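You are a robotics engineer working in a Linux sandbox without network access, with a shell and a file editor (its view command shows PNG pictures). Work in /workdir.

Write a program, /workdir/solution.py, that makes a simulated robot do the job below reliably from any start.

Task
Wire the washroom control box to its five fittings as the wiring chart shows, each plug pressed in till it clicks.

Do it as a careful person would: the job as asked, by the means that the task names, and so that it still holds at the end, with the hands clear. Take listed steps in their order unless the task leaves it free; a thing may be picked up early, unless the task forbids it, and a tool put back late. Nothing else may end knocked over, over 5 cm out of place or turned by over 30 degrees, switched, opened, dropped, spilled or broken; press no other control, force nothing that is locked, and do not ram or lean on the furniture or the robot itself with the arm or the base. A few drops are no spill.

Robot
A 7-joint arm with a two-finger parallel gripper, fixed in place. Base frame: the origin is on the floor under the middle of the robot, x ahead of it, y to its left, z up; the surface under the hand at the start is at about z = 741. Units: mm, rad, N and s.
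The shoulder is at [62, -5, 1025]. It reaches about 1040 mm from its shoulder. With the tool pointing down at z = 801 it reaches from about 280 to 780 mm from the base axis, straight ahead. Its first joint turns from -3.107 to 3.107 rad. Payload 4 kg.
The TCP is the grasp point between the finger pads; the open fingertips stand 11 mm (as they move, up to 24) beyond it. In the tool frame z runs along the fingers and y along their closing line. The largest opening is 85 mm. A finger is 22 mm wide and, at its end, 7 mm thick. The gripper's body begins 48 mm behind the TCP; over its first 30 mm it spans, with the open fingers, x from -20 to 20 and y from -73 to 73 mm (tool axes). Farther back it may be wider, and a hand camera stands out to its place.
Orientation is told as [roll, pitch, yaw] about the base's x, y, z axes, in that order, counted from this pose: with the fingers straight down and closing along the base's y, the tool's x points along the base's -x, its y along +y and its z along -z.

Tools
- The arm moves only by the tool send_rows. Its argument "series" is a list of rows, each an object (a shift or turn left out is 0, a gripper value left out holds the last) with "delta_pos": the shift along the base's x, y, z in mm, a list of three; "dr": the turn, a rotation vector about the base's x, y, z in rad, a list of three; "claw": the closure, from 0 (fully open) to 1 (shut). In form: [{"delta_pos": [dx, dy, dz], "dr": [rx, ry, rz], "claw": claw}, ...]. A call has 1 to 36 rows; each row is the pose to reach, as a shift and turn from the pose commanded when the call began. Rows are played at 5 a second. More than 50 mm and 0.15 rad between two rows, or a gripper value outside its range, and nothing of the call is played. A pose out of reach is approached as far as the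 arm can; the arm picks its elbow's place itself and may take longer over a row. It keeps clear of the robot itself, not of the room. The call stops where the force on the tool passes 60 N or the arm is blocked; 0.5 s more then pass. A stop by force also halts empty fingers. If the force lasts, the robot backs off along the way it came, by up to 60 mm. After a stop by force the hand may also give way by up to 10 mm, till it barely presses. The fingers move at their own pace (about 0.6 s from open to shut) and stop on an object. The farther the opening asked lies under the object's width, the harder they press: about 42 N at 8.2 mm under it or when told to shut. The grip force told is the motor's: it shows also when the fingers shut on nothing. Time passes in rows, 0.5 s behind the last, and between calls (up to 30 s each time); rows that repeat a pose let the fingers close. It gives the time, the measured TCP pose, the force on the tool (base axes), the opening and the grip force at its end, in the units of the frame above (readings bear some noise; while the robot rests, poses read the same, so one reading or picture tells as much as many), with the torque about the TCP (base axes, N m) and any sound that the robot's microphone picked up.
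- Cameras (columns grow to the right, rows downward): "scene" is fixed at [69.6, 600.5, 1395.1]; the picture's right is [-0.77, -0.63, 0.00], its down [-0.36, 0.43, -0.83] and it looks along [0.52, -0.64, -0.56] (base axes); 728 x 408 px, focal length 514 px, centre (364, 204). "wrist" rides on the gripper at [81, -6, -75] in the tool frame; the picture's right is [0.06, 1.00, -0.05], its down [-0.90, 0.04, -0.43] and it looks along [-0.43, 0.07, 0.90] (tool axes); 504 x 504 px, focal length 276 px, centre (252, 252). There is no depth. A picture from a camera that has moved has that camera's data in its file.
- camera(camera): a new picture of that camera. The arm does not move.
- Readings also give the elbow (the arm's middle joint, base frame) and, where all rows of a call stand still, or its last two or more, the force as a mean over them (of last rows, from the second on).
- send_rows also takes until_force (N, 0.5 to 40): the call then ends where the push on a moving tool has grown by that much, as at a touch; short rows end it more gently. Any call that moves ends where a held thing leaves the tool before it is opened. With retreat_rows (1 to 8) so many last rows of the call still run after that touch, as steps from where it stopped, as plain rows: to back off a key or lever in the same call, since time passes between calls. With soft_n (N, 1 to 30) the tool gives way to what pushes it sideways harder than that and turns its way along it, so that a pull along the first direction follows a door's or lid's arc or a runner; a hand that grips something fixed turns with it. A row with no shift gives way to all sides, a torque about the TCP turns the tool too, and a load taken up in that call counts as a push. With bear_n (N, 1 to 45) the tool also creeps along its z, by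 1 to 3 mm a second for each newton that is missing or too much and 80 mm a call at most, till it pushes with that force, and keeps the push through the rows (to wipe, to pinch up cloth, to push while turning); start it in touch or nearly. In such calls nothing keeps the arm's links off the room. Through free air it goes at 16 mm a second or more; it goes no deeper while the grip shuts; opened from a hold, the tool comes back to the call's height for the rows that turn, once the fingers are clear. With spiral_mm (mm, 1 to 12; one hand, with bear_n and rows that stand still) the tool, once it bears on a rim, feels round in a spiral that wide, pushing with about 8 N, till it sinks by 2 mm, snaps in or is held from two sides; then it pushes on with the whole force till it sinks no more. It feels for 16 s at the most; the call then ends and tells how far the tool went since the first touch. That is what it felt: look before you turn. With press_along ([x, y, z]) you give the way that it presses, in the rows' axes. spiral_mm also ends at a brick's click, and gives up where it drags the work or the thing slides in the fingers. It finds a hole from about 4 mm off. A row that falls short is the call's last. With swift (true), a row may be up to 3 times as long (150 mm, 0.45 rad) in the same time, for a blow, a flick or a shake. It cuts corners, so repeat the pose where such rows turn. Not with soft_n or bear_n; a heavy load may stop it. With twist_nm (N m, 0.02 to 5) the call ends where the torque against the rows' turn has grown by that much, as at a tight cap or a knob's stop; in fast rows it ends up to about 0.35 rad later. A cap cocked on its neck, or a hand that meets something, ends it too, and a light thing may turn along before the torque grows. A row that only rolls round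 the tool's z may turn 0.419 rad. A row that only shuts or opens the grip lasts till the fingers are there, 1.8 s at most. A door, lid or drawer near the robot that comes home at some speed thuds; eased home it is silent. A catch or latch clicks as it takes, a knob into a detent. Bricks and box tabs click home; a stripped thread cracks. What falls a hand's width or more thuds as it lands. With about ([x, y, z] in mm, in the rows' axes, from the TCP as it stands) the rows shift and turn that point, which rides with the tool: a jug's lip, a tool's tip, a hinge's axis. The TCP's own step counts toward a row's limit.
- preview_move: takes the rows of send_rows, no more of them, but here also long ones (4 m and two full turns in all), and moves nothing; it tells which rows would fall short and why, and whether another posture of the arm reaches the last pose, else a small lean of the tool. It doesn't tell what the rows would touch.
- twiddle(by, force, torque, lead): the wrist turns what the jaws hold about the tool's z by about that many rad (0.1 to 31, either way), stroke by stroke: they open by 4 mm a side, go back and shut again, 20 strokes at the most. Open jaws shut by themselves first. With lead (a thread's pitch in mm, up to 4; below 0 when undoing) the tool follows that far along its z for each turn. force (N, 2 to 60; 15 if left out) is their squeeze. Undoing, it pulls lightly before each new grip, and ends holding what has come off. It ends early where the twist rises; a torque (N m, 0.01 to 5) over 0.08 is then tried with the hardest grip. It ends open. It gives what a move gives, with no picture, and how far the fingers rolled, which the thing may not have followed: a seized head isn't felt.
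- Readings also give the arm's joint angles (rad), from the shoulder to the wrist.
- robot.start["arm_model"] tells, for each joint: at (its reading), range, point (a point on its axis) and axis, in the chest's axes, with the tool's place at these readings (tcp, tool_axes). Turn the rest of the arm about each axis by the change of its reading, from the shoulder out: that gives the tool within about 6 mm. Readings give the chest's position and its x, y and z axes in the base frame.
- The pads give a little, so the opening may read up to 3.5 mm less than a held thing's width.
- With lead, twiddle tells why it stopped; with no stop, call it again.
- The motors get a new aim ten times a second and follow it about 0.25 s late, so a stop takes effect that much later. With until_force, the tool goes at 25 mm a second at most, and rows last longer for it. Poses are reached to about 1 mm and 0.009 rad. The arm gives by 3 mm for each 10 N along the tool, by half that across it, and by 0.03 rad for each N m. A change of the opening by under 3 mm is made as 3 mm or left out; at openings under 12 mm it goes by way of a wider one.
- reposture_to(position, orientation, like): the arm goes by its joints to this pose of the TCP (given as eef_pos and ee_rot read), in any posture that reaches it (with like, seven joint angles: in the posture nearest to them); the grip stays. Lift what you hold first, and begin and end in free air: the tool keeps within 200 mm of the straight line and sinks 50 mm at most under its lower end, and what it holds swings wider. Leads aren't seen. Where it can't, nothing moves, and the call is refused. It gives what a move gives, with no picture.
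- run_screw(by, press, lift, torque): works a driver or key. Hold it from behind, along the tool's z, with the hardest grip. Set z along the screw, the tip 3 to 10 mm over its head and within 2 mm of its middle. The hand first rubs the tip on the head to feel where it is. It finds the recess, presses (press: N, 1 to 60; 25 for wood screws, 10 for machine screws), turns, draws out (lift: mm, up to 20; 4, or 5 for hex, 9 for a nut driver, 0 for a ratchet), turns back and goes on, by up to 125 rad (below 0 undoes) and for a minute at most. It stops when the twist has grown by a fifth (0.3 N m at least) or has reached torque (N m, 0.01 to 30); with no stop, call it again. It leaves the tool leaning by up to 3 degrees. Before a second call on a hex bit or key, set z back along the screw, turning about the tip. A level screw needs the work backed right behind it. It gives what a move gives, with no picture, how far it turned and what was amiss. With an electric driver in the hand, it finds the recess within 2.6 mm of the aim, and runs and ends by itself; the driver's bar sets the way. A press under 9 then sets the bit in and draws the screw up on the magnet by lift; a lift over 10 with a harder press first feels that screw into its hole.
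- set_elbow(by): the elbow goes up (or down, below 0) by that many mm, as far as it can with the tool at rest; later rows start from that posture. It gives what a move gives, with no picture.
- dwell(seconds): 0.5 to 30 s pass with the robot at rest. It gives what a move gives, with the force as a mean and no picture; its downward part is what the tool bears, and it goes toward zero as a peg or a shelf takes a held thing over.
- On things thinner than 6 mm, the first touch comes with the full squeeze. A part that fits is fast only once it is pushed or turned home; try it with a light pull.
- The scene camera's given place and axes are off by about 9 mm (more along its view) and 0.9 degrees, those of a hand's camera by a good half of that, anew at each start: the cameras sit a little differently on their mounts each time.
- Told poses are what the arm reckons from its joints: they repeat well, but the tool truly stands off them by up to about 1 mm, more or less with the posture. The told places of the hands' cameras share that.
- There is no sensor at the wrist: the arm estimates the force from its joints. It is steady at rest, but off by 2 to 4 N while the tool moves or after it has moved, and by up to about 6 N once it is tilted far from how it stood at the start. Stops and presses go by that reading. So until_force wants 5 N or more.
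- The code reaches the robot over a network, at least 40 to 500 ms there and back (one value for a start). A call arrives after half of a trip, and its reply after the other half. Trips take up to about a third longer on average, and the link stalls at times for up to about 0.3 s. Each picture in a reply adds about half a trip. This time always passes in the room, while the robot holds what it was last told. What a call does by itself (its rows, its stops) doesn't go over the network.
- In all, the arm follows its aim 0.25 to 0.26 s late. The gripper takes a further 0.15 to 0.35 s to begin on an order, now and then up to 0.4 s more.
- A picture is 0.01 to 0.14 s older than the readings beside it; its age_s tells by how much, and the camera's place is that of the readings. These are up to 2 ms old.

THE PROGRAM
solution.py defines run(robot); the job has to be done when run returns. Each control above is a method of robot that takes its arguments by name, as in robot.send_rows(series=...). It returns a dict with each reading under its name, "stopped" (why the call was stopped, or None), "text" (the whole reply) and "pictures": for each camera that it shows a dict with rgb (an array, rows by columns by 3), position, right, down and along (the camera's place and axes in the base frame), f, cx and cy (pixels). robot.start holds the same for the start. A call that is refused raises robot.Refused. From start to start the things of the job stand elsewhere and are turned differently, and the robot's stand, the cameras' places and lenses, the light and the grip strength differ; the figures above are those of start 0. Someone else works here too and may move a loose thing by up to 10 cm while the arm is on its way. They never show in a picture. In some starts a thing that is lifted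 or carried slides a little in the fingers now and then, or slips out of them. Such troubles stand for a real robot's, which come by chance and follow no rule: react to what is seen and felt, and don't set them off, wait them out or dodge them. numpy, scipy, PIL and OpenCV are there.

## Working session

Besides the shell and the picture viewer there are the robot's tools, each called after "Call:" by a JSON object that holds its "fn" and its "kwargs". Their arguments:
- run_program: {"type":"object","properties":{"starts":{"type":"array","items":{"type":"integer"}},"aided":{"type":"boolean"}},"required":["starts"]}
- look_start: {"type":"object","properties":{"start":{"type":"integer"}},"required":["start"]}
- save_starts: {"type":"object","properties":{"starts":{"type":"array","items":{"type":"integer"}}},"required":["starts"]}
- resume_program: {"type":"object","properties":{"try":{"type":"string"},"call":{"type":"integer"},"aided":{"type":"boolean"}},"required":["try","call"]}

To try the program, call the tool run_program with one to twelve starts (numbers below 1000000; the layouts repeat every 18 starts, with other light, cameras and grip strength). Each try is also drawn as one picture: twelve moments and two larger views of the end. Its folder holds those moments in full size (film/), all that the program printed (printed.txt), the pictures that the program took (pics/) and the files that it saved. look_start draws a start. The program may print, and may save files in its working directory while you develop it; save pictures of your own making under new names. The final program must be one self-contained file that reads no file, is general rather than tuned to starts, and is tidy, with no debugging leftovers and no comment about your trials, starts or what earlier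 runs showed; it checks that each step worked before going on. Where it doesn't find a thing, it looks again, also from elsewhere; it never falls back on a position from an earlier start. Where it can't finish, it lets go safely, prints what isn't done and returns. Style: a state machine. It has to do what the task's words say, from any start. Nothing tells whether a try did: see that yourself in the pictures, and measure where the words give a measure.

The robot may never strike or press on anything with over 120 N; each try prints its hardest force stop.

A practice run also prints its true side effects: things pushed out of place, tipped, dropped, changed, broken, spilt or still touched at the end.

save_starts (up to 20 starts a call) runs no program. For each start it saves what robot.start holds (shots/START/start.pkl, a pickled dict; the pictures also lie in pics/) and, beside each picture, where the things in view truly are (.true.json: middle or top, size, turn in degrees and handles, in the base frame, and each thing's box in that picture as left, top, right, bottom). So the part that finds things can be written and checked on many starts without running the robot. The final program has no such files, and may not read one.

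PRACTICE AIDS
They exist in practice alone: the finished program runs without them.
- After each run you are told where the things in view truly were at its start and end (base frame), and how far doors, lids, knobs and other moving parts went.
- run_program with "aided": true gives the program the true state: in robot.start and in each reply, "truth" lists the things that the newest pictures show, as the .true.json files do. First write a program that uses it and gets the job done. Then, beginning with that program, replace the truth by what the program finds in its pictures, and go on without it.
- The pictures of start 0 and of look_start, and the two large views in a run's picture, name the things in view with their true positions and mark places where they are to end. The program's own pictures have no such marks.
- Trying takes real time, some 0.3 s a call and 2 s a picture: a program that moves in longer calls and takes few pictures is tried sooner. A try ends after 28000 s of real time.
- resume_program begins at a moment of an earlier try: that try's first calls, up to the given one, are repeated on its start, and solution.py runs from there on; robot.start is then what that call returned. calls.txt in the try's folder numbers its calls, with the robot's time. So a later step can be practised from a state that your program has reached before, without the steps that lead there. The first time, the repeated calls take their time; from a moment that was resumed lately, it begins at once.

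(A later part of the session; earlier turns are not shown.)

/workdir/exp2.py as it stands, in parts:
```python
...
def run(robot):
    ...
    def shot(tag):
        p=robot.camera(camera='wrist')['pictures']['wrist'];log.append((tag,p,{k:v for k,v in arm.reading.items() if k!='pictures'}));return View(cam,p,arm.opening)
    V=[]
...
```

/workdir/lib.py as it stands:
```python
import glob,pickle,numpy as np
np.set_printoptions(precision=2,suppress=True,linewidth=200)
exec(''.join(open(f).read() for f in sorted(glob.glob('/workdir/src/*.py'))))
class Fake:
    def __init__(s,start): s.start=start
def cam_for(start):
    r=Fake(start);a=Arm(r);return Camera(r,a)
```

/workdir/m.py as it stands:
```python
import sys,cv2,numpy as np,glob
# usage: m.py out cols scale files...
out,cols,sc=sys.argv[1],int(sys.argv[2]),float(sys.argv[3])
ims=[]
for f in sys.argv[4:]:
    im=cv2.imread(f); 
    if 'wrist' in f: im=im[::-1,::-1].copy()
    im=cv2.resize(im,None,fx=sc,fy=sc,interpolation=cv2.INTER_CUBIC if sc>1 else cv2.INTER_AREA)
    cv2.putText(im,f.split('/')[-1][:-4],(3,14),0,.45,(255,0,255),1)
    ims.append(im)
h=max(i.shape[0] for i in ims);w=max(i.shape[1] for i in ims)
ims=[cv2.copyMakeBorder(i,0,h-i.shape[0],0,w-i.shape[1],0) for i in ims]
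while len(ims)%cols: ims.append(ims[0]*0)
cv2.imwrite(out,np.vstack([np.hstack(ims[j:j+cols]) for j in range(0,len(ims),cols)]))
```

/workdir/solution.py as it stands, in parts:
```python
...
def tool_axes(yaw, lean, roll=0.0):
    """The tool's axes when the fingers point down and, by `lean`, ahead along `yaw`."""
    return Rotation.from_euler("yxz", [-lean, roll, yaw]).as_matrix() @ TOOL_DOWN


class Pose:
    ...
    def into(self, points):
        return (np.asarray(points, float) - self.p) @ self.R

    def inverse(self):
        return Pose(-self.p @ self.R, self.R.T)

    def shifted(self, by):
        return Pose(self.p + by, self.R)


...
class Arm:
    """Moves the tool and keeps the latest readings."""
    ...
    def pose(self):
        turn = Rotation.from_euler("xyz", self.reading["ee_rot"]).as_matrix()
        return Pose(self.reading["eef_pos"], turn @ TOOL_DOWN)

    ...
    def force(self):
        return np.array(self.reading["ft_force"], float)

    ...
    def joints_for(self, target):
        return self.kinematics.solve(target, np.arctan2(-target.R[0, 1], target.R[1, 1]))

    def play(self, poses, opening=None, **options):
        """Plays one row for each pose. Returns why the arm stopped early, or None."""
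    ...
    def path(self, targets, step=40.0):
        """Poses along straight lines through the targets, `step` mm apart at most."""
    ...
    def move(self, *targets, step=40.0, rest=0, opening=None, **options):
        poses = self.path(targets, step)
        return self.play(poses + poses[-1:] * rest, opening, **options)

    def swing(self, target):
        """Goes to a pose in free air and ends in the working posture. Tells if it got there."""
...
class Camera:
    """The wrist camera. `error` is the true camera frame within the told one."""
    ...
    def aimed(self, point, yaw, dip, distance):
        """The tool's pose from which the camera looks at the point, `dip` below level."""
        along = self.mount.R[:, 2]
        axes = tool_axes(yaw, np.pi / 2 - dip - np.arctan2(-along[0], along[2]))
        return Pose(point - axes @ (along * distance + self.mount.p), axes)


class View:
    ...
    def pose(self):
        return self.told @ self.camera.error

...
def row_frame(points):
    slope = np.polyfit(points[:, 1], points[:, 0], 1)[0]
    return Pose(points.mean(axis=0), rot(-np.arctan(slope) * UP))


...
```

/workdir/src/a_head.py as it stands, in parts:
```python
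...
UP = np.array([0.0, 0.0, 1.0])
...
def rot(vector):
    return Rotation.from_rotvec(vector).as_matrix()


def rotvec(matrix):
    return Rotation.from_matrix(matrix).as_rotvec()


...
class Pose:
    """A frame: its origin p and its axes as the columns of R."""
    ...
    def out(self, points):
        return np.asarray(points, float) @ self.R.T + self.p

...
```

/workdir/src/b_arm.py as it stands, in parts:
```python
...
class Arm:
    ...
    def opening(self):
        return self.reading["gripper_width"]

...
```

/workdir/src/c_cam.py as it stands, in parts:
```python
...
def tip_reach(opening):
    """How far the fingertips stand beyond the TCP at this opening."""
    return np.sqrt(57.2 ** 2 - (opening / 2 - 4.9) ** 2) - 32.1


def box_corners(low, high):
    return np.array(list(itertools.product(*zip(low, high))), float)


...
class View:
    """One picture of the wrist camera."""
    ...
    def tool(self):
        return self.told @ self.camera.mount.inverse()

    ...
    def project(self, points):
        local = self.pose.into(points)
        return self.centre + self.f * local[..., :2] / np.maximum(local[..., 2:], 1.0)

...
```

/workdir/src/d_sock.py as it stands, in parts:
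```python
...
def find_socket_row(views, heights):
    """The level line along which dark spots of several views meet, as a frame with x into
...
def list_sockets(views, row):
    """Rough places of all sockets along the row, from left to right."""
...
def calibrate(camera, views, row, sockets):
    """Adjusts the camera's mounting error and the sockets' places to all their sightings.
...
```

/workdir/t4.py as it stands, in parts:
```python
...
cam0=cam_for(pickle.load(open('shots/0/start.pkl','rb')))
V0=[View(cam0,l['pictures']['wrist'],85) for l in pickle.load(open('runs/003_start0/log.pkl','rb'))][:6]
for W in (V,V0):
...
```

```bash
cd /workdir && cat > t6.py <<'E'
from lib import *
start,log=pickle.load(open('runs/006_start0/log.pkl','rb'));cam=cam_for(start)
V=[View(cam,p,85) for t,p,r in log if t in('wide','near')]
row=find_socket_row(V[:5],np.arange(720,860,2.));S=list_sockets(V[:5],row)
S,n=calibrate(cam,V,row,S)
pickle.dump((cam.error.p,cam.error.R,S),open('cal0.pkl','wb'));print(repr(S),cam.error.p,rotvec(cam.error.R)*1000)
F=[View(cam,p,r['gripper_width']) for t,p,r in log if t=='finger']
Z=5
def wire(v,im,C,x0,y0):
    P=(v.project(C)-[x0,y0]+.5)*Z-.5
    for i in range(8):
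        for b in (1,2,4):
            if not i&b: cv2.line(im,tuple((P[i]*16).astype(int)),tuple((P[i|b]*16).astype(int)),(0,0,255),1,cv2.LINE_AA,4)
def crop(v,x0,y0,w,h): return cv2.resize((255*(v.rgb[y0:y0+h,x0:x0+w,::-1]/255.)**.7).astype(np.uint8),None,fx=Z,fy=Z,interpolation=cv2.INTER_CUBIC)
ims=[]
for v,x0,y0,w in ((F[0],105,295,290),(F[2],185,280,110)):
    im=crop(v,x0,y0,w,100);g=v.opening/2;t=tip_reach(v.opening)
    for s in (1,-1): wire(v,im,v.tool.out(box_corners((-11,g,t-37.5),(11,g+7,t))*[1,s,1]),x0,y0)
    ims.append(im)
v=View(cam,pickle.load(open('runs/003_start0/log.pkl','rb'))[7]['pictures']['wrist'],85)
im=crop(v,170,240,180,100);B=Pose([588,-277,749],rot(np.radians(-5)*UP));wire(v,im,B.out(box_corners((-14.5,-8,-8),(14.5,8,8))),170,240);wire(v,im,B.out(box_corners((-24.5,0,0),(24.5,0,0))),170,240)
cv2.imwrite('v/a.png',np.vstack([ims[0],np.hstack([ims[1],im])])[::-1,::-1])
E
python3 t6.py
```

```text
array([[ 675.  ,  362.71,  790.29],
       [ 677.84,  262.86,  790.27],
       [ 680.43,  163.92,  790.34],
       [ 682.59,   84.56,  790.39],
       [ 683.61,   46.39,  790.38],
       [ 684.74,    8.18,  790.42],
       [ 685.76,  -30.  ,  790.43],
       [ 686.79,  -68.17,  790.44],
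       [ 688.9 , -146.33,  790.48],
       [ 691.82, -249.07,  790.35]]) [-1.99  1.97 -4.22] [-1.76 -0.27  9.13]
```

View /workdir/v/a.png

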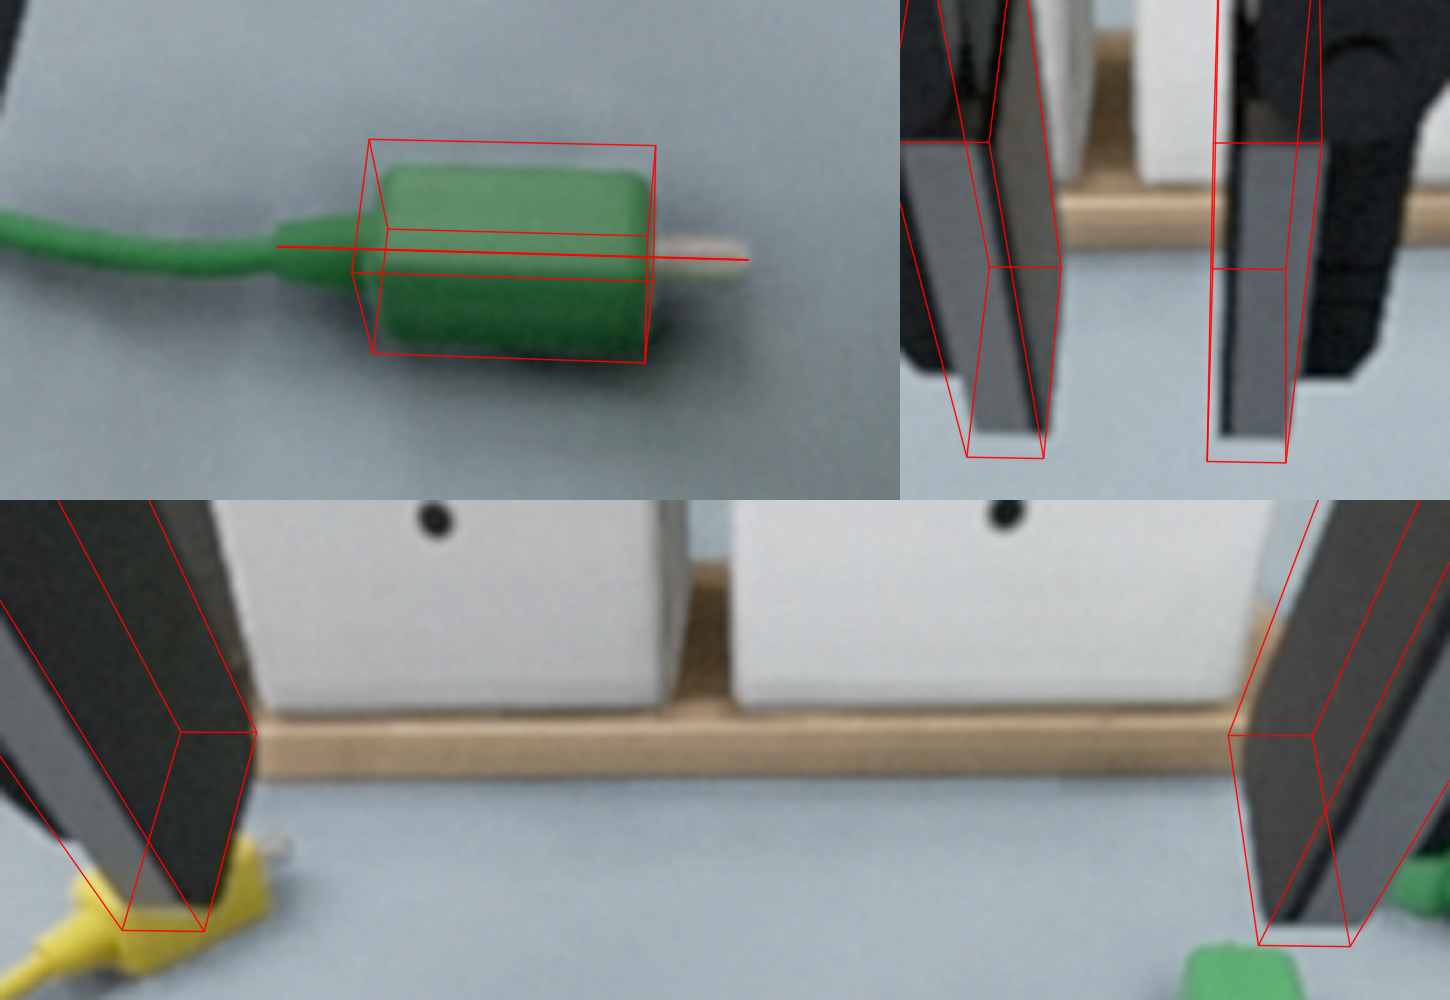

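```bash
cd /workdir && cat > exp3.py <<'E'

import pickle
def run(robot):
    np.set_printoptions(precision=2,suppress=True,linewidth=200)
    out=open('out.txt','w')
    def P(*a): print(*a,file=out,flush=True)
    arm=Arm(robot);cam=Camera(robot,arm);log=[]
    S=np.array([[675,362.71,790.29],[677.84,262.86,790.27],[680.43,163.92,790.34],[682.59,84.56,790.39],[683.61,46.39,790.38],[684.74,8.18,790.42],[685.76,-30.,790.43],[686.79,-68.17,790.44],[688.9,-146.33,790.48],[691.82,-249.07,790.35]])
    def shot(tag,col='yellow'):
        r=robot.camera(camera='wrist');log.append((tag,r['pictures']['wrist'],{k:v for k,v in arm.reading.items() if k!='pictures'},r['truth']))
        P(tag,[(t['centre'],t['yaw'],t['tilt']) for t in r['truth'] if t['name']==col+' plug'])
    def extra(): return [l for l in arm.reading['text'].split('\n') if l.split(':')[0] not in ('time_s','eef_pos','ee_rot','ft_force','wrist_torque','gripper_width','grasp_force','joint angles','elbow',"joints allow a turn about the tool's z of",'chest position','chest axes')]
    def job(c,yaw,lean,s,offs,spiral):
        R=tool_axes(0,lean);low=R@[11,0,tip_reach(15)];front=R@[-11,0,tip_reach(15)]
        G=Pose([14-3-front[0],0,-8+2-low[2]],R)
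        B=Pose(c,rot(yaw*UP));T=B@G
        arm.swing(T.shifted(UP*70));arm.move(T.shifted(UP*40),opening=30,rest=3);shot('pre')
        arm.move(T,step=8);arm.move(T,opening=0,rest=1);P('grip',arm.opening,arm.reading['grasp_force'],arm.force,extra());shot('held')
        G=B.inverse()@arm.pose;G.p[1]=0
        arm.move(T.shifted(UP*70),step=20);shot('lift')
        K=Pose(s,rot(.0274*UP))
        def at(x,y=0,z=0): return K@Pose([x-24.5,y,z],np.eye(3))@G
        def tip(): return K.into((arm.pose@G.inverse()).out([24.5,0,0]))
        arm.swing(at(-50,0,25));arm.move(at(-25));shot('stand')
        for y,z in offs:
            arm.move(at(-4,y,z),step=10);t0=tip();f0=arm.force
            if spiral:
                st=arm.play([arm.aim]*3,bear_n=spiral,spiral_mm=4,press_along=K.R[:,0].tolist())
            else: st=arm.move(at(6,y,z),step=1,until_force=6)
            P('probe',y,z,t0,f0,'->',tip(),arm.force,arm.reading['time_s'],extra())
        shot('probed')
        if not spiral:
          for k in range(14):
            arm.move(arm.aim.shifted(K.R[:,0]*1));P('  push',tip(),arm.force,arm.opening,extra())
            if arm.force[0]<-42: break
        shot('in');P(list(arm.reading))
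        arm.aim=arm.pose if 0 else arm.aim
        arm.move(arm.aim.shifted(K.R[:,0]*arm.force[0]*.15));P('eased',tip(),arm.force,extra())
        arm.move(arm.aim,opening=24,rest=1);P('open',tip(),arm.force,extra());arm.move(arm.aim.shifted(UP*60-K.R[:,0]*10));shot('after')
    job([624,-109,749],np.radians(-33),.25,S[7],[(3,0),(2,0),(-2,0),(0,2),(0,-2),(1,0),(-1,0),(0,1),(0,-1),(0,0)],0)
    r=robot.camera(camera='scene');t=[t for t in r['truth'] if t['name']=='yellow plug' and t['centre'][2]<770][0];P(t)
    job(t['centre'],np.radians(t['yaw']+90),.4,S[8],[(2,1.5)],40)
    robot.camera(camera='scene')
    pickle.dump((robot.start,log),open('log.pkl','wb'))
E
cat src/*.py exp3.py > solution.py
```

```text
(no output)
```

Call:
{"fn": "run_program", "kwargs": {"starts": [0], "aided": true}}

```text
start 0: the program ran to its end; ended at 133 s after 72 calls; force stops 0; side effects: none; picture: runs/007_start0/film.png
truly, at the start (base frame, mm): red lead middle [435.0, 155.0, 744.0]; red plug middle [549.0, 147.0, 749.0], turned -114.0 degrees; red plug middle [542.0, 100.0, 749.0], turned -107.0 degrees; green lead middle [506.0, -312.0, 744.0]; green plug middle [588.0, -277.0, 749.0], turned -95.0 degrees; green plug middle [649.0, -317.0, 749.0], turned -65.0 degrees; black lead middle [481.0, -20.0, 744.0]; black plug middle [567.0, 42.0, 749.0], turned -77.0 degrees; black plug middle [594.0, 5.0, 749.0], turned -44.0 degrees; blue lead middle [497.0, 271.0, 744.0]; blue plug middle [589.0, 333.0, 749.0], turned -55.0 degrees; blue plug middle [609.0, 304.0, 749.0], turned -63.0 degrees; yellow lead middle [489.0, -45.0, 746.0]; yellow plug middle [624.0, -109.0, 749.0], turned -123.0 degrees; yellow plug middle [513.0, -145.0, 749.0],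 turned -153.0 degrees
truly, at the end (base frame, mm): red lead middle [435.0, 155.0, 744.0]; red plug middle [549.0, 147.0, 749.0], turned -114.0 degrees; red plug middle [542.0, 100.0, 749.0], turned -107.0 degrees; green lead middle [506.0, -312.0, 744.0]; green plug middle [588.0, -277.0, 749.0], turned -95.0 degrees; green plug middle [649.0, -317.0, 749.0], turned -65.0 degrees; black lead middle [480.0, -21.0, 744.0]; black plug middle [567.0, 42.0, 749.0], turned -77.0 degrees; black plug middle [594.0, 5.0, 749.0], turned -48.0 degrees; blue lead middle [497.0, 271.0, 744.0]; blue plug middle [589.0, 333.0, 749.0], turned -55.0 degrees; blue plug middle [609.0, 304.0, 749.0], turned -63.0 degrees; yellow lead middle [563.0, -115.0, 765.0]; yellow plug middle [673.0, -67.0, 790.0], turned -88.0 degrees; yellow plug middle [675.0, -146.0, 792.0], turned -88.0 degrees; wiring chart middle [921.0, 136.0, 913.0], turned -85.0 degrees
```

```bash
cd /workdir; d=$(ls -d runs/* | tail -1); cat $d/out.txt | sed 's/the force on the tool changed by as much.*tool got/UF/'; python3 m.py v/a.png 5 .6 $(ls $d/pics/*wrist.png | tail -n +2)
```

```text
pre [([624.0, -109.0, 749.0], -123.0, 90), ([513.0, -145.0, 749.0], -153.0, 90)]
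grip 15.6 41.7 [0.6 1.1 0.4] ['mean force: [0.28, 0.99, 0.54]']
held [([624.0, -108.0, 749.0], -124.0, 90), ([513.0, -145.0, 749.0], -153.0, 90)]
lift [([625.0, -108.0, 819.0], -123.0, 92), ([513.0, -145.0, 749.0], -153.0, 90)]
stand [([638.0, -69.0, 791.0], -89.0, 92), ([513.0, -145.0, 749.0], -153.0, 90)]
probe 3 0 [-4.    3.1  -0.24] [-1.7  0.8  0.9] -> [ 3.24  0.92 -0.79] [-6.8  0.4  2.2] 31.7 []
probe 2 0 [-3.97  2.92  0.22] [-0.2  0.5 -0.8] -> [ 2.99  1.29 -0.38] [ 2.4 -0.5  0.8] 36.5 ["stopped in row 11: UF"]
probe -2 0 [-4.92 -1.31 -0.44] [1.4 1.6 1.6] -> [ 1.69 -0.99  0.16] [-0.8  1.3 -0.1] 40.6 ["stopped in row 9: UF"]
probe 0 2 [-3.84  0.21  2.67] [ 0.3  0.4 -0.6] -> [ 2.01 -0.15  0.85] [0.2 1.6 0.3] 44.9 ["stopped in row 10: UF"]
probe 0 -2 [-3.78 -0.63 -0.86] [ 1.2  1.4 -0.1] -> [ 1.88 -0.59 -0.92] [-1.1  0.2  0.9] 48.9 ["stopped in row 9: UF"]
probe 1 0 [-3.24  1.11  0.54] [-0.5 -0.8 -0.5] -> [ 4.31  0.58 -0.57] [-5.9 -0.9  0.2] 53.1 []
probe -1 0 [-3.27 -0.12  0.84] [ 0.8  0.7 -1.7] -> [ 2.58 -0.59 -0.52] [0.9 0.6 1.2] 57.5 ["stopped in row 10: UF"]
probe 0 1 [-3.61 -0.12  1.43] [ 0.7  0.7 -1. ] -> [2.55 0.09 0.62] [-0.1  0.7 -1.1] 61.8 ["stopped in row 10: UF"]
probe 0 -1 [-4.61 -0.44 -0.22] [ 0.8  0.1 -0.1] -> [ 2.34 -0.73 -0.78] [-1.1 -1.2  0.4] 66.2 ["stopped in row 10: UF"]
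probe 0 0 [-3.14 -0.46  1.16] [ 0.4 -0.2  0.2] -> [ 3.8   0.5  -0.87] [ 1.9  2.2 -1.9] 70.6 ["stopped in row 10: UF"]
probed [([666.0, -68.0, 790.0], -88.0, 92), ([513.0, -145.0, 749.0], -152.0, 90)]
  push [ 3.27 -0.01 -0.19] [-1.8  3.3 -2.3] 15.6 []
  push [ 3.29 -0.13 -0.22] [-3.2  2.9 -2. ] 15.6 []
  push [ 3.31 -0.13 -0.34] [-6.1  3.6 -1.7] 15.6 []
  push [ 4.62  0.45 -0.44] [-6.7  3.  -1.9] 15.6 []
  push [ 5.02  0.44 -0.34] [-8.6  3.  -0.6] 15.6 []
  push [ 5.2   0.37 -0.57] [-8.4  2.6  0.4] 15.6 []
  push [ 5.4   0.37 -0.57] [-9.   2.6  0.3] 15.6 []
  push [ 5.95  0.15 -0.53] [-11.1   2.8   0.9] 15.6 []
  push [ 6.11  0.25 -0.59] [-11.6   2.8   1.4] 15.6 []
  push [ 8.21  0.32 -0.49] [-12.6   2.8   1.8] 15.6 []
  push [ 8.62  0.38 -0.49] [-12.9   3.4   0.9] 15.6 []
  push [ 9.91  0.36 -0.49] [-12.3   4.1   1.5] 15.6 ['heard: snap']
  push [10.21  0.23 -0.49] [-12.7   2.9   1.3] 15.6 []
  push [10.25  0.26 -0.48] [-14.8   3.7   1.9] 15.6 []
in [([673.0, -68.0, 790.0], -88.0, 92), ([513.0, -145.0, 749.0], -152.0, 90)]
['stopped', 'text', 'time_s', 'eef_pos', 'ee_rot', 'ft_force', 'wrist_torque', 'gripper_width', 'grasp_force', 'joint angles', 'elbow', "joints allow a turn about the tool's z of", 'chest position', 'chest axes', 'truth', 'pictures']
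eased [10.27  0.2  -0.55] [-11.7   3.6   1.2] []
open [10.27  0.3  -0.35] [-1.3  0.4  0.4] ['mean force: [-1.59, 0.5, 0.34]']
after [([673.0, -68.0, 790.0], -88.0, 91), ([513.0, -145.0, 749.0], -152.0, 90)]
{'name': 'yellow plug', 'centre': [513.0, -145.0, 749.0], 'size': [16.0, 16.0, 49.0], 'yaw': -152.0, 'tilt': 90, 'foot_top_z': [741.0, 757.0]}
pre [([673.0, -68.0, 790.0], -88.0, 91), ([513.0, -145.0, 749.0], -152.0, 90)]
grip 15.6 41.7 [0.3 1.6 1.8] ['mean force: [0.2, 1.5, 1.66]']
held [([673.0, -68.0, 790.0], -88.0, 91), ([514.0, -145.0, 749.0], -152.0, 90)]
lift [([673.0, -68.0, 790.0], -88.0, 91), ([514.0, -145.0, 819.0], -152.0, 90)]
stand [([673.0, -67.0, 790.0], -88.0, 91), ([641.0, -147.0, 792.0], -89.0, 90)]
probe 2 1.5 [-4.19  2.01  2.75] [-1.8  0.7  0.8] -> [ 9.76  0.42 -1.55] [-2.7  1.7  1.2] 124.5 ['mean force: [-13.36, 0.68, 1.22]', 'the tool went since the first touch: [10.6, -0.8, 0.2]', 'heard: snap', 'stopped in row 3: it sank and bears again, or is held from two sides; the commanded pose is now the measured one']
probed [([673.0, -67.0, 790.0], -88.0, 91), ([675.0, -146.0, 792.0], -88.0, 86)]
in [([673.0, -67.0, 790.0], -88.0, 91), ([675.0, -146.0, 792.0], -88.0, 86)]
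['stopped', 'text', 'time_s', 'eef_pos', 'ee_rot', 'ft_force', 'mean force', 'wrist_torque', 'gripper_width', 'grasp_force', 'joint angles', 'elbow', "joints allow a turn about the tool's z of", 'the tool went since the first touch', 'chest position', 'chest axes', 'heard', 'stopped in row 3', 'truth', 'pictures']
eased [ 9.76  0.42 -1.55] [-1.3  1.4  1.9] []
open [ 9.66  0.32 -1.65] [-1.2  0.7 -0.1] ['mean force: [-1.02, 1.02, 0.42]']
after [([673.0, -67.0, 790.0], -88.0, 91), ([675.0, -146.0, 792.0], -88.0, 87)]
```

View /workdir/v/a.png

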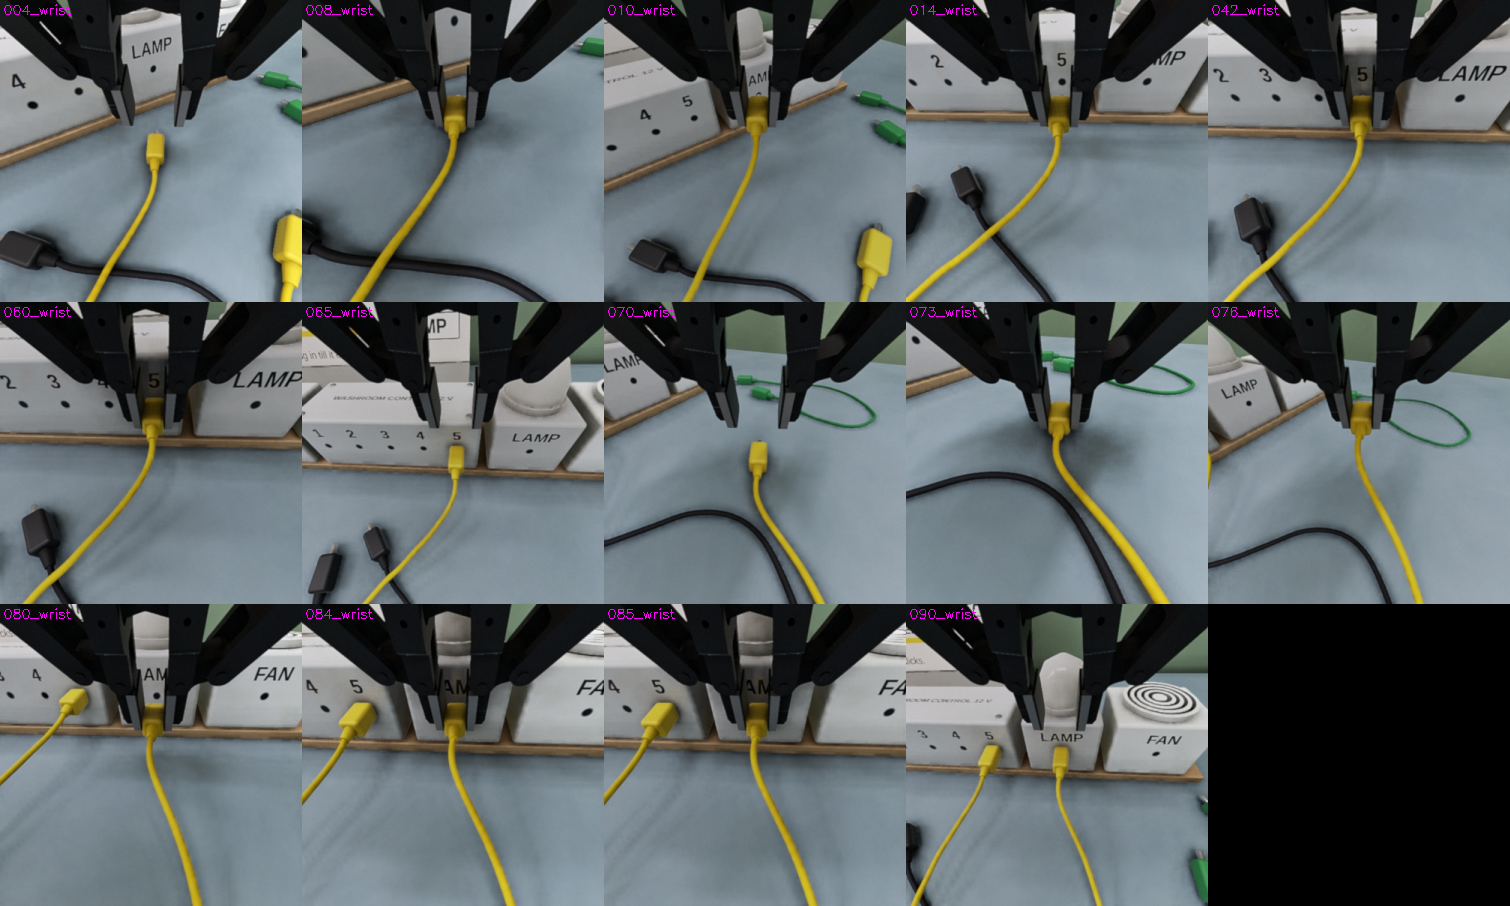

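```bash
cd /workdir && cat > exp4.py <<'E'

import pickle,traceback
def run(robot):
    np.set_printoptions(precision=1,suppress=True,linewidth=200)
    out=open('out.txt','w')
    def P(*a): print(*a,file=out,flush=True)
    arm=Arm(robot);cam=Camera(robot,arm);log=[];truth={}
    def shot(tag):
        r=robot.camera(camera='wrist');p=r['pictures']['wrist'];log.append((tag,p,dict({k:v for k,v in arm.reading.items() if k!='pictures'},truth=r['truth'])));truth['t']=r['truth'];return View(cam,p,arm.opening)
    def plugs(col): return [t for t in truth['t'] if t['name']==col+' plug']
    def near(col,p):
        L=plugs(col);return min(L,key=lambda t:np.linalg.norm(t['centre']-p)) if L else None
    def show(t): return t and (t['centre'],t['yaw']+90,t['tilt'])
    def H(): return arm.reading.get('heard'),(arm.reading['stopped'] or '')[:50]
    try:
        V=[]
        for k,(y,dip,d) in enumerate(((-130,.95,400),(-130,.6,300),(80,.6,300),(290,.6,300),(290,.95,400))):
            arm.swing(cam.aimed(np.array([715,y,790.]),0,dip,d)) or P('no swing',k);V.append(shot('wide'))
        row=find_socket_row(V,np.arange(720,860,2.));S=list_sockets(V,row)
        yaw=rotvec(row.R)[2]
        for pt,dy,dip in ((S[1],0,.55),(S[2],-.6,.7),(S[5],-.6,.45),(S[5],0,.78),(S[5],.6,.45),(S[7],.6,.7),(S[8],0,.55)):
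            arm.swing(cam.aimed(pt,yaw+dy,dip,230)) or P('no swing',dy,dip);V.append(shot('near'))
        S,n=calibrate(cam,V,row,S);row=row_frame(S);yaw=rotvec(row.R)[2];P(n,row.p,np.degrees(yaw),S[0],S[-1],cam.error.p)
        arm.swing(cam.aimed(S[5]+row.R[:,0]*230+UP*230,yaw,.45,480));shot('chart')
        z=float(np.median([t['foot_top_z'][0] for t in robot.start['truth'] if 'plug' in t['name']]));P('table',z,row.p[2]-z)
        mid=(S[0]+S[-1])/2
        def overview(col):
            L=[]
            for y in (-270,0,270)[::1 if arm.pose.p[1]<mid[1] else -1]:
                arm.swing(cam.aimed(mid+row.R@[-110,y,-49],yaw,1.2,380));shot('table')
                L+=[t for t in plugs(col) if t['centre'][2]<z+30 and all(np.linalg.norm(np.subtract(t['centre'],o['centre']))>5 for o in L)]
            return sorted(L,key=lambda t:t['centre'][1])
        def job(col,t,s,clr):
            k=t['size'][2]/49;K=Pose(s,row.R)
            def frame(t): return Pose(t['centre'],rot(np.radians(t['yaw']+90)*UP))
            B=frame(t)
            for lean in (.25,.33,.41,.5):
                R=tool_axes(0,lean);low=R@[11,0,tip_reach(15)];front=R@[-11,0,tip_reach(15)]
                G=Pose([14*k-3.5-front[0],0,-7.8*k+clr-low[2]],R)
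                if arm.joints_for((B@G).shifted(UP*90+B.p*[.01,.01,0])) is not None and arm.joints_for((K@G).shifted(UP*40)) is not None: break
            P('JOB',col,show(t),'lean',lean,'clr',clr,'socket',s)
            for h,dip in ((210,1.25),(210,1.1),(210,.9),(210,.75)):
                A=cam.aimed(B.p,yaw,dip,h)
                if row.into(A.p)[0]<-45 and arm.swing(A): break
            shot('steep');B=frame(near(col,B.p))
            arm.swing((B@G).shifted(UP*90)) or P('no swing');arm.move((B@G).shifted(UP*40),opening=28,rest=2);shot('pre');t=near(col,B.p);B=frame(t);T=B@G
            arm.move(T,step=5,until_force=10);P(' down',show(t),arm.pose.p-T.p,H());arm.move(arm.aim,opening=0,rest=1);P(' grip',arm.opening,arm.reading['grasp_force'],arm.force)
            G=B.inverse()@arm.pose;G.p[1]=0;G.R=R
            arm.move(T.shifted(UP*35),step=5,until_force=10);shot('lift');P(' lift',show(near(col,arm.pose.p)),H())
            def at(x,y=0,z=0): return K@Pose([x-24.5*k,y,z],np.eye(3))@G
            def tip(): return K.into((arm.pose@G.inverse()).out([24.5*k,0,0]))
            b=row.into(B.p);w=Pose(row.out([min(b[0],-90),b[1],45]),B.R)@G
            way=arm.path([w,at(-65,0,45)],5)
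            while way:
                st=arm.play(way[:36],until_force=9)
                if st: P(' carry stop',arm.pose.p,arm.force,arm.opening,H(),np.array(arm.reading['joint angles']));arm.move(way[:36][-1],step=10)
                way=way[36:]
                if abs(arm.reading['joint angles'][2]-1.1)>.4: arm.swing(arm.aim)
            arm.move(at(-25,0,30),at(-25),step=15);shot('stand');t=near(col,arm.pose.p);P(' stand',show(t),t and K.into(t['centre'])-tip()+[24.5*k,0,0],arm.opening,arm.force)
            if arm.opening>8:
                arm.move(at(-4),step=10)
                for F in (8,18,30,40):
                    arm.move(at(22),step=1.5,until_force=F);P('  push',F,tip(),arm.force,H())
                    if H()[0]: break
            shot('in')
            arm.move(arm.aim,opening=24,rest=1);arm.move(arm.aim.shifted(UP*70-K.R[:,0]*12),step=20);shot('after');t=near(col,s);P(' after',show(t),t and K.into(t['centre']),arm.reading['time_s'])
            arm.move(arm.aim.shifted(UP*60-K.R[:,0]*40),opening=85)
        for col,l,r in (('yellow',7,8),('blue',6,9),('red',0,3),('black',1,5),('green',2,4)):
            L=overview(col)
            right=L[0]['centre'][1]+L[-1]['centre'][1]>S[l][1]+S[r][1]
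            job(col,L[0 if right else -1],S[r if right else l],2.)
            L=overview(col);job(col,L[0],S[l if right else r],5.5)
        overview('red')
    except Exception: P(traceback.format_exc())
    pickle.dump((robot.start,log),open('log.pkl','wb'))
E
cat src/*.py exp4.py > solution.py
```

```text
(no output)
```

Call:
{"fn": "run_program", "kwargs": {"starts": [2,5,11], "aided": true}}

```text
start 2: the program ran to its end; ended at 528 s after 299 calls; force stops 0; side effects: none; picture: runs/008_start2/film.png
truly, at the start (base frame, mm): red lead middle [504.0, 288.0, 751.0]; red plug middle [599.0, 320.0, 756.0], turned -107.0 degrees; red plug middle [630.0, 197.0, 756.0], turned -117.0 degrees; green lead middle [410.0, -215.0, 751.0]; green plug middle [479.0, -100.0, 756.0], turned -30.0 degrees; green plug middle [476.0, -158.0, 756.0], turned -31.0 degrees; black lead middle [513.0, 56.0, 751.0]; black plug middle [627.0, 87.0, 756.0], turned -91.0 degrees; black plug middle [626.0, 23.0, 756.0], turned -90.0 degrees; blue lead middle [547.0, 457.0, 751.0]; blue plug middle [635.0, 455.0, 756.0], turned -123.0 degrees; blue plug middle [673.0, 405.0, 756.0], turned -99.0 degrees; yellow lead middle [542.0, -16.0, 752.0]; yellow plug middle [614.0, -40.0, 756.0], turned -123.0 degrees; yellow plug middle [594.0, -156.0, 756.0], turned -123.0 degrees
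truly, at the end (base frame, mm): red lead middle [600.0, 293.0, 768.0]; red plug middle [700.0, 431.0, 795.0], turned -92.0 degrees; red plug middle [687.0, 146.0, 795.0], turned -93.0 degrees; green lead middle [578.0, 173.0, 769.0]; green plug middle [691.0, 232.0, 795.0], turned -92.0 degrees; green plug middle [686.0, 111.0, 795.0], turned -92.0 degrees; black lead middle [522.0, 69.0, 751.0]; black plug middle [629.0, 90.0, 756.0], turned -89.0 degrees; black plug middle [637.0, 75.0, 756.0], turned -82.0 degrees; blue lead middle [566.0, -70.0, 767.0]; blue plug middle [668.0, 56.0, 761.0], turned -57.0 degrees; blue plug middle [673.0, -182.0, 795.0], turned -93.0 degrees; yellow lead middle [586.0, 0.0, 767.0]; yellow plug middle [681.0, 6.0, 795.0], turned -92.0 degrees; yellow plug middle [678.0, -79.0, 795.0], turned -92.0 degrees

start 5: the program ran to its end; ended at 627 s after 304 calls; force stops 0; side effects: none; picture: runs/008_start5/film.png
truly, at the start (base frame, mm): red lead middle [552.0, 157.0, 748.0]; red plug middle [666.0, 233.0, 752.0], turned -62.0 degrees; red plug middle [654.0, 154.0, 752.0], turned -60.0 degrees; green lead middle [531.0, -201.0, 749.0]; green plug middle [598.0, -181.0, 752.0], turned -115.0 degrees; green plug middle [681.0, -259.0, 752.0], turned -108.0 degrees; black lead middle [490.0, 89.0, 747.0]; black plug middle [608.0, 100.0, 752.0], turned -101.0 degrees; black plug middle [597.0, 37.0, 752.0], turned -100.0 degrees; blue lead middle [523.0, 389.0, 747.0]; blue plug middle [644.0, 410.0, 752.0], turned -97.0 degrees; blue plug middle [627.0, 362.0, 752.0], turned -79.0 degrees; yellow lead middle [497.0, -98.0, 747.0]; yellow plug middle [570.0, -5.0, 752.0], turned -63.0 degrees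; yellow plug middle [616.0, -72.0, 752.0], turned -50.0 degrees
truly, at the end (base frame, mm): red lead middle [541.0, 189.0, 748.0]; red plug middle [643.0, 185.0, 752.0], turned -107.0 degrees; red plug middle [658.0, 161.0, 752.0], turned -76.0 degrees; green lead middle [577.0, 119.0, 763.0]; green plug middle [692.0, 195.0, 791.0], turned -86.0 degrees; green plug middle [688.0, 77.0, 760.0], turned -89.0 degrees; black lead middle [593.0, 163.0, 762.0]; black plug middle [685.0, 294.0, 791.0], turned -85.0 degrees; black plug middle [701.0, 40.0, 791.0], turned -87.0 degrees; blue lead middle [604.0, -105.0, 767.0]; blue plug middle [703.0, 4.0, 792.0], turned -86.0 degrees; blue plug middle [718.0, -218.0, 791.0], turned -87.0 degrees; yellow lead middle [598.0, -81.0, 764.0]; yellow plug middle [706.0, -32.0, 791.0], turned -86.0 degrees; yellow plug middle [711.0, -115.0, 791.0], turned -86.0 degrees

start 11: the program ran to its end; ended at 551 s after 286 calls; force stops 0; side effects: none; picture: runs/008_start11/film.png
truly, at the start (base frame, mm): red lead middle [468.0, 229.0, 741.0]; red plug middle [576.0, 306.0, 745.0], turned -72.0 degrees; red plug middle [584.0, 205.0, 745.0], turned -81.0 degrees; green lead middle [437.0, -114.0, 742.0]; green plug middle [560.0, -82.0, 745.0], turned -94.0 degrees; green plug middle [540.0, -199.0, 745.0], turned -116.0 degrees; black lead middle [534.0, 160.0, 741.0]; black plug middle [639.0, 189.0, 745.0], turned -80.0 degrees; black plug middle [657.0, 126.0, 745.0], turned -96.0 degrees; blue lead middle [433.0, 533.0, 741.0]; blue plug middle [581.0, 513.0, 745.0], turned -117.0 degrees; blue plug middle [467.0, 418.0, 745.0], turned -132.0 degrees; yellow lead middle [423.0, -42.0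, 744.0]; yellow plug middle [511.0, 13.0, 745.0], turned -60.0 degrees; yellow plug middle [543.0, -22.0, 745.0], turned -78.0 degrees
truly, at the end (base frame, mm): red lead middle [450.0, 217.0, 741.0]; green lead middle [544.0, 153.0, 751.0]; green plug middle [682.0, 241.0, 785.0], turned -93.0 degrees; green plug middle [603.0, -2.0, 746.0], turned -144.0 degrees; black lead middle [579.0, 221.0, 762.0]; black plug middle [687.0, 340.0, 785.0], turned -92.0 degrees; black plug middle [674.0, 85.0, 785.0], turned -93.0 degrees; blue lead middle [544.0, -65.0, 748.0]; blue plug middle [640.0, 63.0, 745.0], turned -62.0 degrees; blue plug middle [660.0, -172.0, 784.0], turned -94.0 degrees; yellow lead middle [562.0, -10.0, 770.0]; yellow plug middle [670.0, 14.0, 784.0], turned -93.0 degrees; yellow plug middle [665.0, -70.0, 785.0], turned -92.0 degrees; wiring chart middle [911.0, 138.0, 928.0], turned -92.0 degrees
```

```bash
cd /workdir; ls -la runs/*_start2/ | head; df -h . | tail -1; cat runs/*_start2/out.txt | sed 's/the force on the tool changed by as much as was as/UF/; s/stopped in row//;s/(None, ..)//' | cut -c1-150
```

```text
total 82476
drwxr-xr-x  4 agent agent     4096 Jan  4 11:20 .
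drwxr-xr-x 10 agent agent     4096 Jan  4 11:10 ..
-rw-r--r--  1 agent agent     6296 Jan  1  1970 calls.txt
drwxr-xr-x  2 agent agent     4096 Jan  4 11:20 film
-rw-r--r--  1 agent agent  1532143 Jan  1  1970 film.png
-rw-r--r--  1 agent agent 82852963 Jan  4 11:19 log.pkl
-rw-r--r--  1 agent agent     6181 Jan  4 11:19 out.txt
drwxr-xr-x  2 agent agent    12288 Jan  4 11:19 pics
-rw-r--r--  1 agent agent        0 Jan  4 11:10 printed.txt
/dev/vda        252G  1.9G   80G   3% /
[ 3  4  8  9  9 11  9  9  7  3] [698.9 110.3 794.6] -2.447716184389756 [712.3 429.7 794.9] [ 686.2 -182.7  794.6] [-0.2 -7.8 -2.4]
table 749.0 45.58440248854788
JOB yellow ([614.0, -40.0, 756.0], -33.0, 90) lean 0.25 clr 2.0 socket [694.5   5.1 794.5]
 down ([614.0, -40.0, 756.0], -33.0, 90) [-0.3 -0.3  0.2] 
 grip 14.0 40.3 [-1.1 -0.4  1.3]
 lift ([614.0, -40.0, 791.0], -33.0, 90) 
 stand ([647.0, 7.0, 794.0], -2.0, 90) [ 0.3  0.7 -0.4] 14.0 [-0.6 -0.9 -0.6]
  push 8 [ 2.2  0.2 -0.5] [-2.2  0.9  0. ] (None, ' 8: the force on the tool changed by')
  push 18 [ 2.1  0.1 -0.4] [-1.3  0.   0.7] (None, ' 8: the force on the tool changed by')
  push 30 [ 9.6  0.2 -0.2] [-28.2  -1.    9.1] ('snap', '')
 after ([681.0, 6.0, 795.0], -2.0, 90) [-13.5   0.4   0.5] 94.0
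JOB yellow ([593.0, -153.0, 756.0], -26.0, 90) lean 0.25 clr 5.5 socket [690.7 -79.9 794.6]
 down ([593.0, -153.0, 756.0], -26.0, 90) [-0.3 -0.6 -0.4] 
 grip 14.4 39.6 [-1.2 -0.6  1.1]
 lift ([593.0, -152.0, 791.0], -26.0, 90) 
 stand ([643.0, -78.0, 795.0], -2.0, 90) [-0.5 -0.2  0.4] 14.0 [ 0.3 -1.2  0.5]
  push 8 [ 2.6  0.1 -0.5] [-0.9 -1.2 -0.8] (None, ' 9: the force on the tool changed by')
  push 18 [7.4 0.5 0.1] [ 1.6  0.2 -0.9] (None, ' 9: the force on the tool changed by')
  push 30 [ 9.4  0.4 -0.4] [-22.8   3.2   7.7] ('snap', '')
 after ([678.0, -79.0, 795.0], -2.0, 90) [-12.7   0.3   0.4] 137.4
JOB blue ([673.0, 405.0, 756.0], -9.0, 90) lean 0.25 clr 2.0 socket [ 686.2 -182.7  794.6]
 down ([673.0, 405.0, 756.0], -9.0, 90) [-0.2  0.1  0.1] 
 grip 14.0 39.6 [ 0.4 -0.7  0.6]
 lift ([674.0, 405.0, 791.0], -9.0, 90) 
 stand ([639.0, -180.0, 795.0], -3.0, 90) [0.6 0.6 0.3] 14.0 [-0.9 -1.6 -0.9]
  push 8 [4.5 0.3 0. ] [-2.5 -2.5 -1.7] (None, ' 10: the force on the tool changed b')
  push 18 [9.2 0.2 0.1] [-4.7  1.1 -0.1] ('snap', ' 10: the force on the tool changed b')
 after ([673.0, -182.0, 795.0], -2.0, 90) [-13.2   0.2   0.4] 198.7
JOB blue ([577.0, 206.0, 760.0], 85.0, 86) lean 0.25 clr 5.5 socket [695.9  40.  794.6]
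 down ([577.0, 206.0, 760.0], 85.0, 86) [-0.  -0.1 -0.3] 
 grip 14.8 39.7 [ 1.   0.1 -0.3]
 lift ([578.0, 205.0, 793.0], 84.0, 86) 
 stand ([647.0, 41.0, 792.0], -3.0, 86) [-1.3 -0.9 -2.1] 14.8 [-1.9  0.1 -0.5]
  push 8 [ 2.3  0.4 -0.4] [-1.3  1.2  1.3] (None, ' 8: the force on the tool changed by')
  push 18 [2.4 0.2 0.4] [-2.   1.   1.5] (None, ' 7: the force on the tool changed by')
  push 30 [ 6.8 -1.  -1.7] [-2.6 -0.1  1.7] (None, ' 13: the force on the tool changed b')
  push 40 [ 7.1 -1.  -1.7] [-32.1   0.    8.3] 
 after ([667.0, 55.0, 762.0], 35.0, 65) [-29.5  13.7 -32.6] 250.6
JOB red ([602.0, 181.0, 756.0], -29.0, 90) lean 0.25 clr 2.0 socket [712.3 429.7 794.9]
 down ([602.0, 181.0, 756.0], -29.0, 90) [-0.1  0.1 -0.3] 
 grip 14.0 39.2 [ 0.3 -1.7  1.5]
 lift ([602.0, 181.0, 791.0], -29.0, 90) 
 stand ([664.0, 432.0, 794.0], -2.0, 90) [-0.7  0.3 -0.5] 14.0 [-0.8 -2.4 -0.3]
  push 8 [5.7 0.4 0.2] [-0.9  1.1 -1. ] (None, ' 11: the force on the tool changed b')
  push 18 [9.9 0.5 0.1] [-1.3 -1.1 -0.6] ('snap', ' 10: the force on the tool changed b')
 after ([700.0, 431.0, 795.0], -2.0, 90) [-12.3   0.8   0.1] 298.5
JOB red ([623.0, 176.0, 756.0], -53.0, 90) lean 0.25 clr 5.5 socket [700.4 145.  794.5]
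 down ([623.0, 176.0, 756.0], -53.0, 90) [-0.4  0.2 -0. ] 
 grip 14.0 39.8 [-0.3 -1.4  1.4]
 lift ([624.0, 176.0, 791.0], -53.0, 90) 
 stand ([653.0, 147.0, 794.0], -3.0, 90) [-0.2  0.5 -0.5] 14.0 [ 0.5 -0.7 -0.2]
  push 8 [ 2.3  0.3 -0.4] [-1.9 -1.1 -0.2] (None, ' 9: the force on the tool changed by')
  push 18 [9.  0.3 0.2] [-4.3  0.4  0.4] ('snap', ' 13: the force on the tool changed b')
 after ([687.0, 146.0, 795.0], -2.0, 90) [-13.4   0.4   0.5] 338.1
JOB black ([627.0, 90.0, 756.0], 2.0, 90) lean 0.25 clr 2.0 socket [708.5 329.9 794.6]
 down ([627.0, 90.0, 756.0], 2.0, 90) [-0.3  0.4  8.5] (None, ' 9: the force on the tool changed by')
 grip 0.0 29.4 [-0.9 -2.3  4.5]
 lift ([628.0, 92.0, 756.0], 2.0, 90) (None, ' 3: the held thing left the tool; th')
 stand ([628.0, 92.0, 756.0], 2.0, 90) [ -23.1 -241.1  -38.1] 0.0 [-0.4 -1.5 -0.9]
 after ([628.0, 92.0, 756.0], 2.0, 90) [ -70.2 -241.1  -38.6] 379.7
JOB black ([636.0, 76.0, 756.0], 11.0, 89) lean 0.25 clr 5.5 socket [697.5  75.1 794.5]
 down ([636.0, 76.0, 756.0], 11.0, 89) [ 0.2 -0.3  6.8] (None, ' 9: the force on the tool changed by')
 grip 0.0 29.4 [-0.1 -1.7  2.6]
 lift ([637.0, 75.0, 756.0], 7.0, 89) (None, ' 3: the held thing left the tool; th')
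 stand ([637.0, 75.0, 756.0], 7.0, 89) [-12.9  -2.8 -38. ] 0.0 [ 0.1 -2.2  0.7]
 after ([637.0, 75.0, 756.0], 7.0, 89) [-60.4  -2.6 -38.5] 410.2
JOB green ([479.0, -100.0, 756.0], 60.0, 90) lean 0.25 clr 2.0 socket [704.  230.9 794.5]
 down ([479.0, -100.0, 756.0], 60.0, 90) [-0.1 -0.3 -0.6] 
 grip 14.4 40.0 [ 0.9 -0.1 -0.3]
 lift ([480.0, -100.0, 791.0], 60.0, 90) 
 stand ([656.0, 233.0, 794.0], -2.0, 90) [-0.5 -0.   0. ] 14.4 [ 1.5 -1.1  2.2]
  push 8 [ 2.7  0.4 -0. ] [-1.  -0.8 -1.2] (None, ' 8: the force on the tool changed by')
  push 18 [9.7 0.1 0.4] [-0.4  0.   1.2] ('snap', ' 12: the force on the tool changed b')
 after ([691.0, 232.0, 795.0], -2.0, 90) [-13.1   0.5   0.5] 467.0
JOB green ([501.0, -82.0, 756.0], 255.0, 90) lean 0.25 clr 5.5 socket [698.9 110.  794.5]
 down ([501.0, -82.0, 756.0], 255.0, 90) [-0.1  0.1 -0.6] 
 grip 14.4 39.8 [-1.1 -0.8  2.2]
 lift ([501.0, -82.0, 791.0], 255.0, 90) 
 stand ([651.0, 112.0, 794.0], -3.0, 90) [-0.4  0.5 -0.2] 14.4 [-0.5 -0.7  0.6]
  push 8 [ 2.1 -0.1 -0.5] [-2.3 -0.2 -0.6] (None, ' 8: the force on the tool changed by')
  push 18 [9.3 0.3 0.3] [-1.7 -1.4 -1.6] ('snap', ' 12: the force on the tool changed b')
 after ([686.0, 111.0, 795.0], -2.0, 89) [-12.9   0.4   0.5] 518.8
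```

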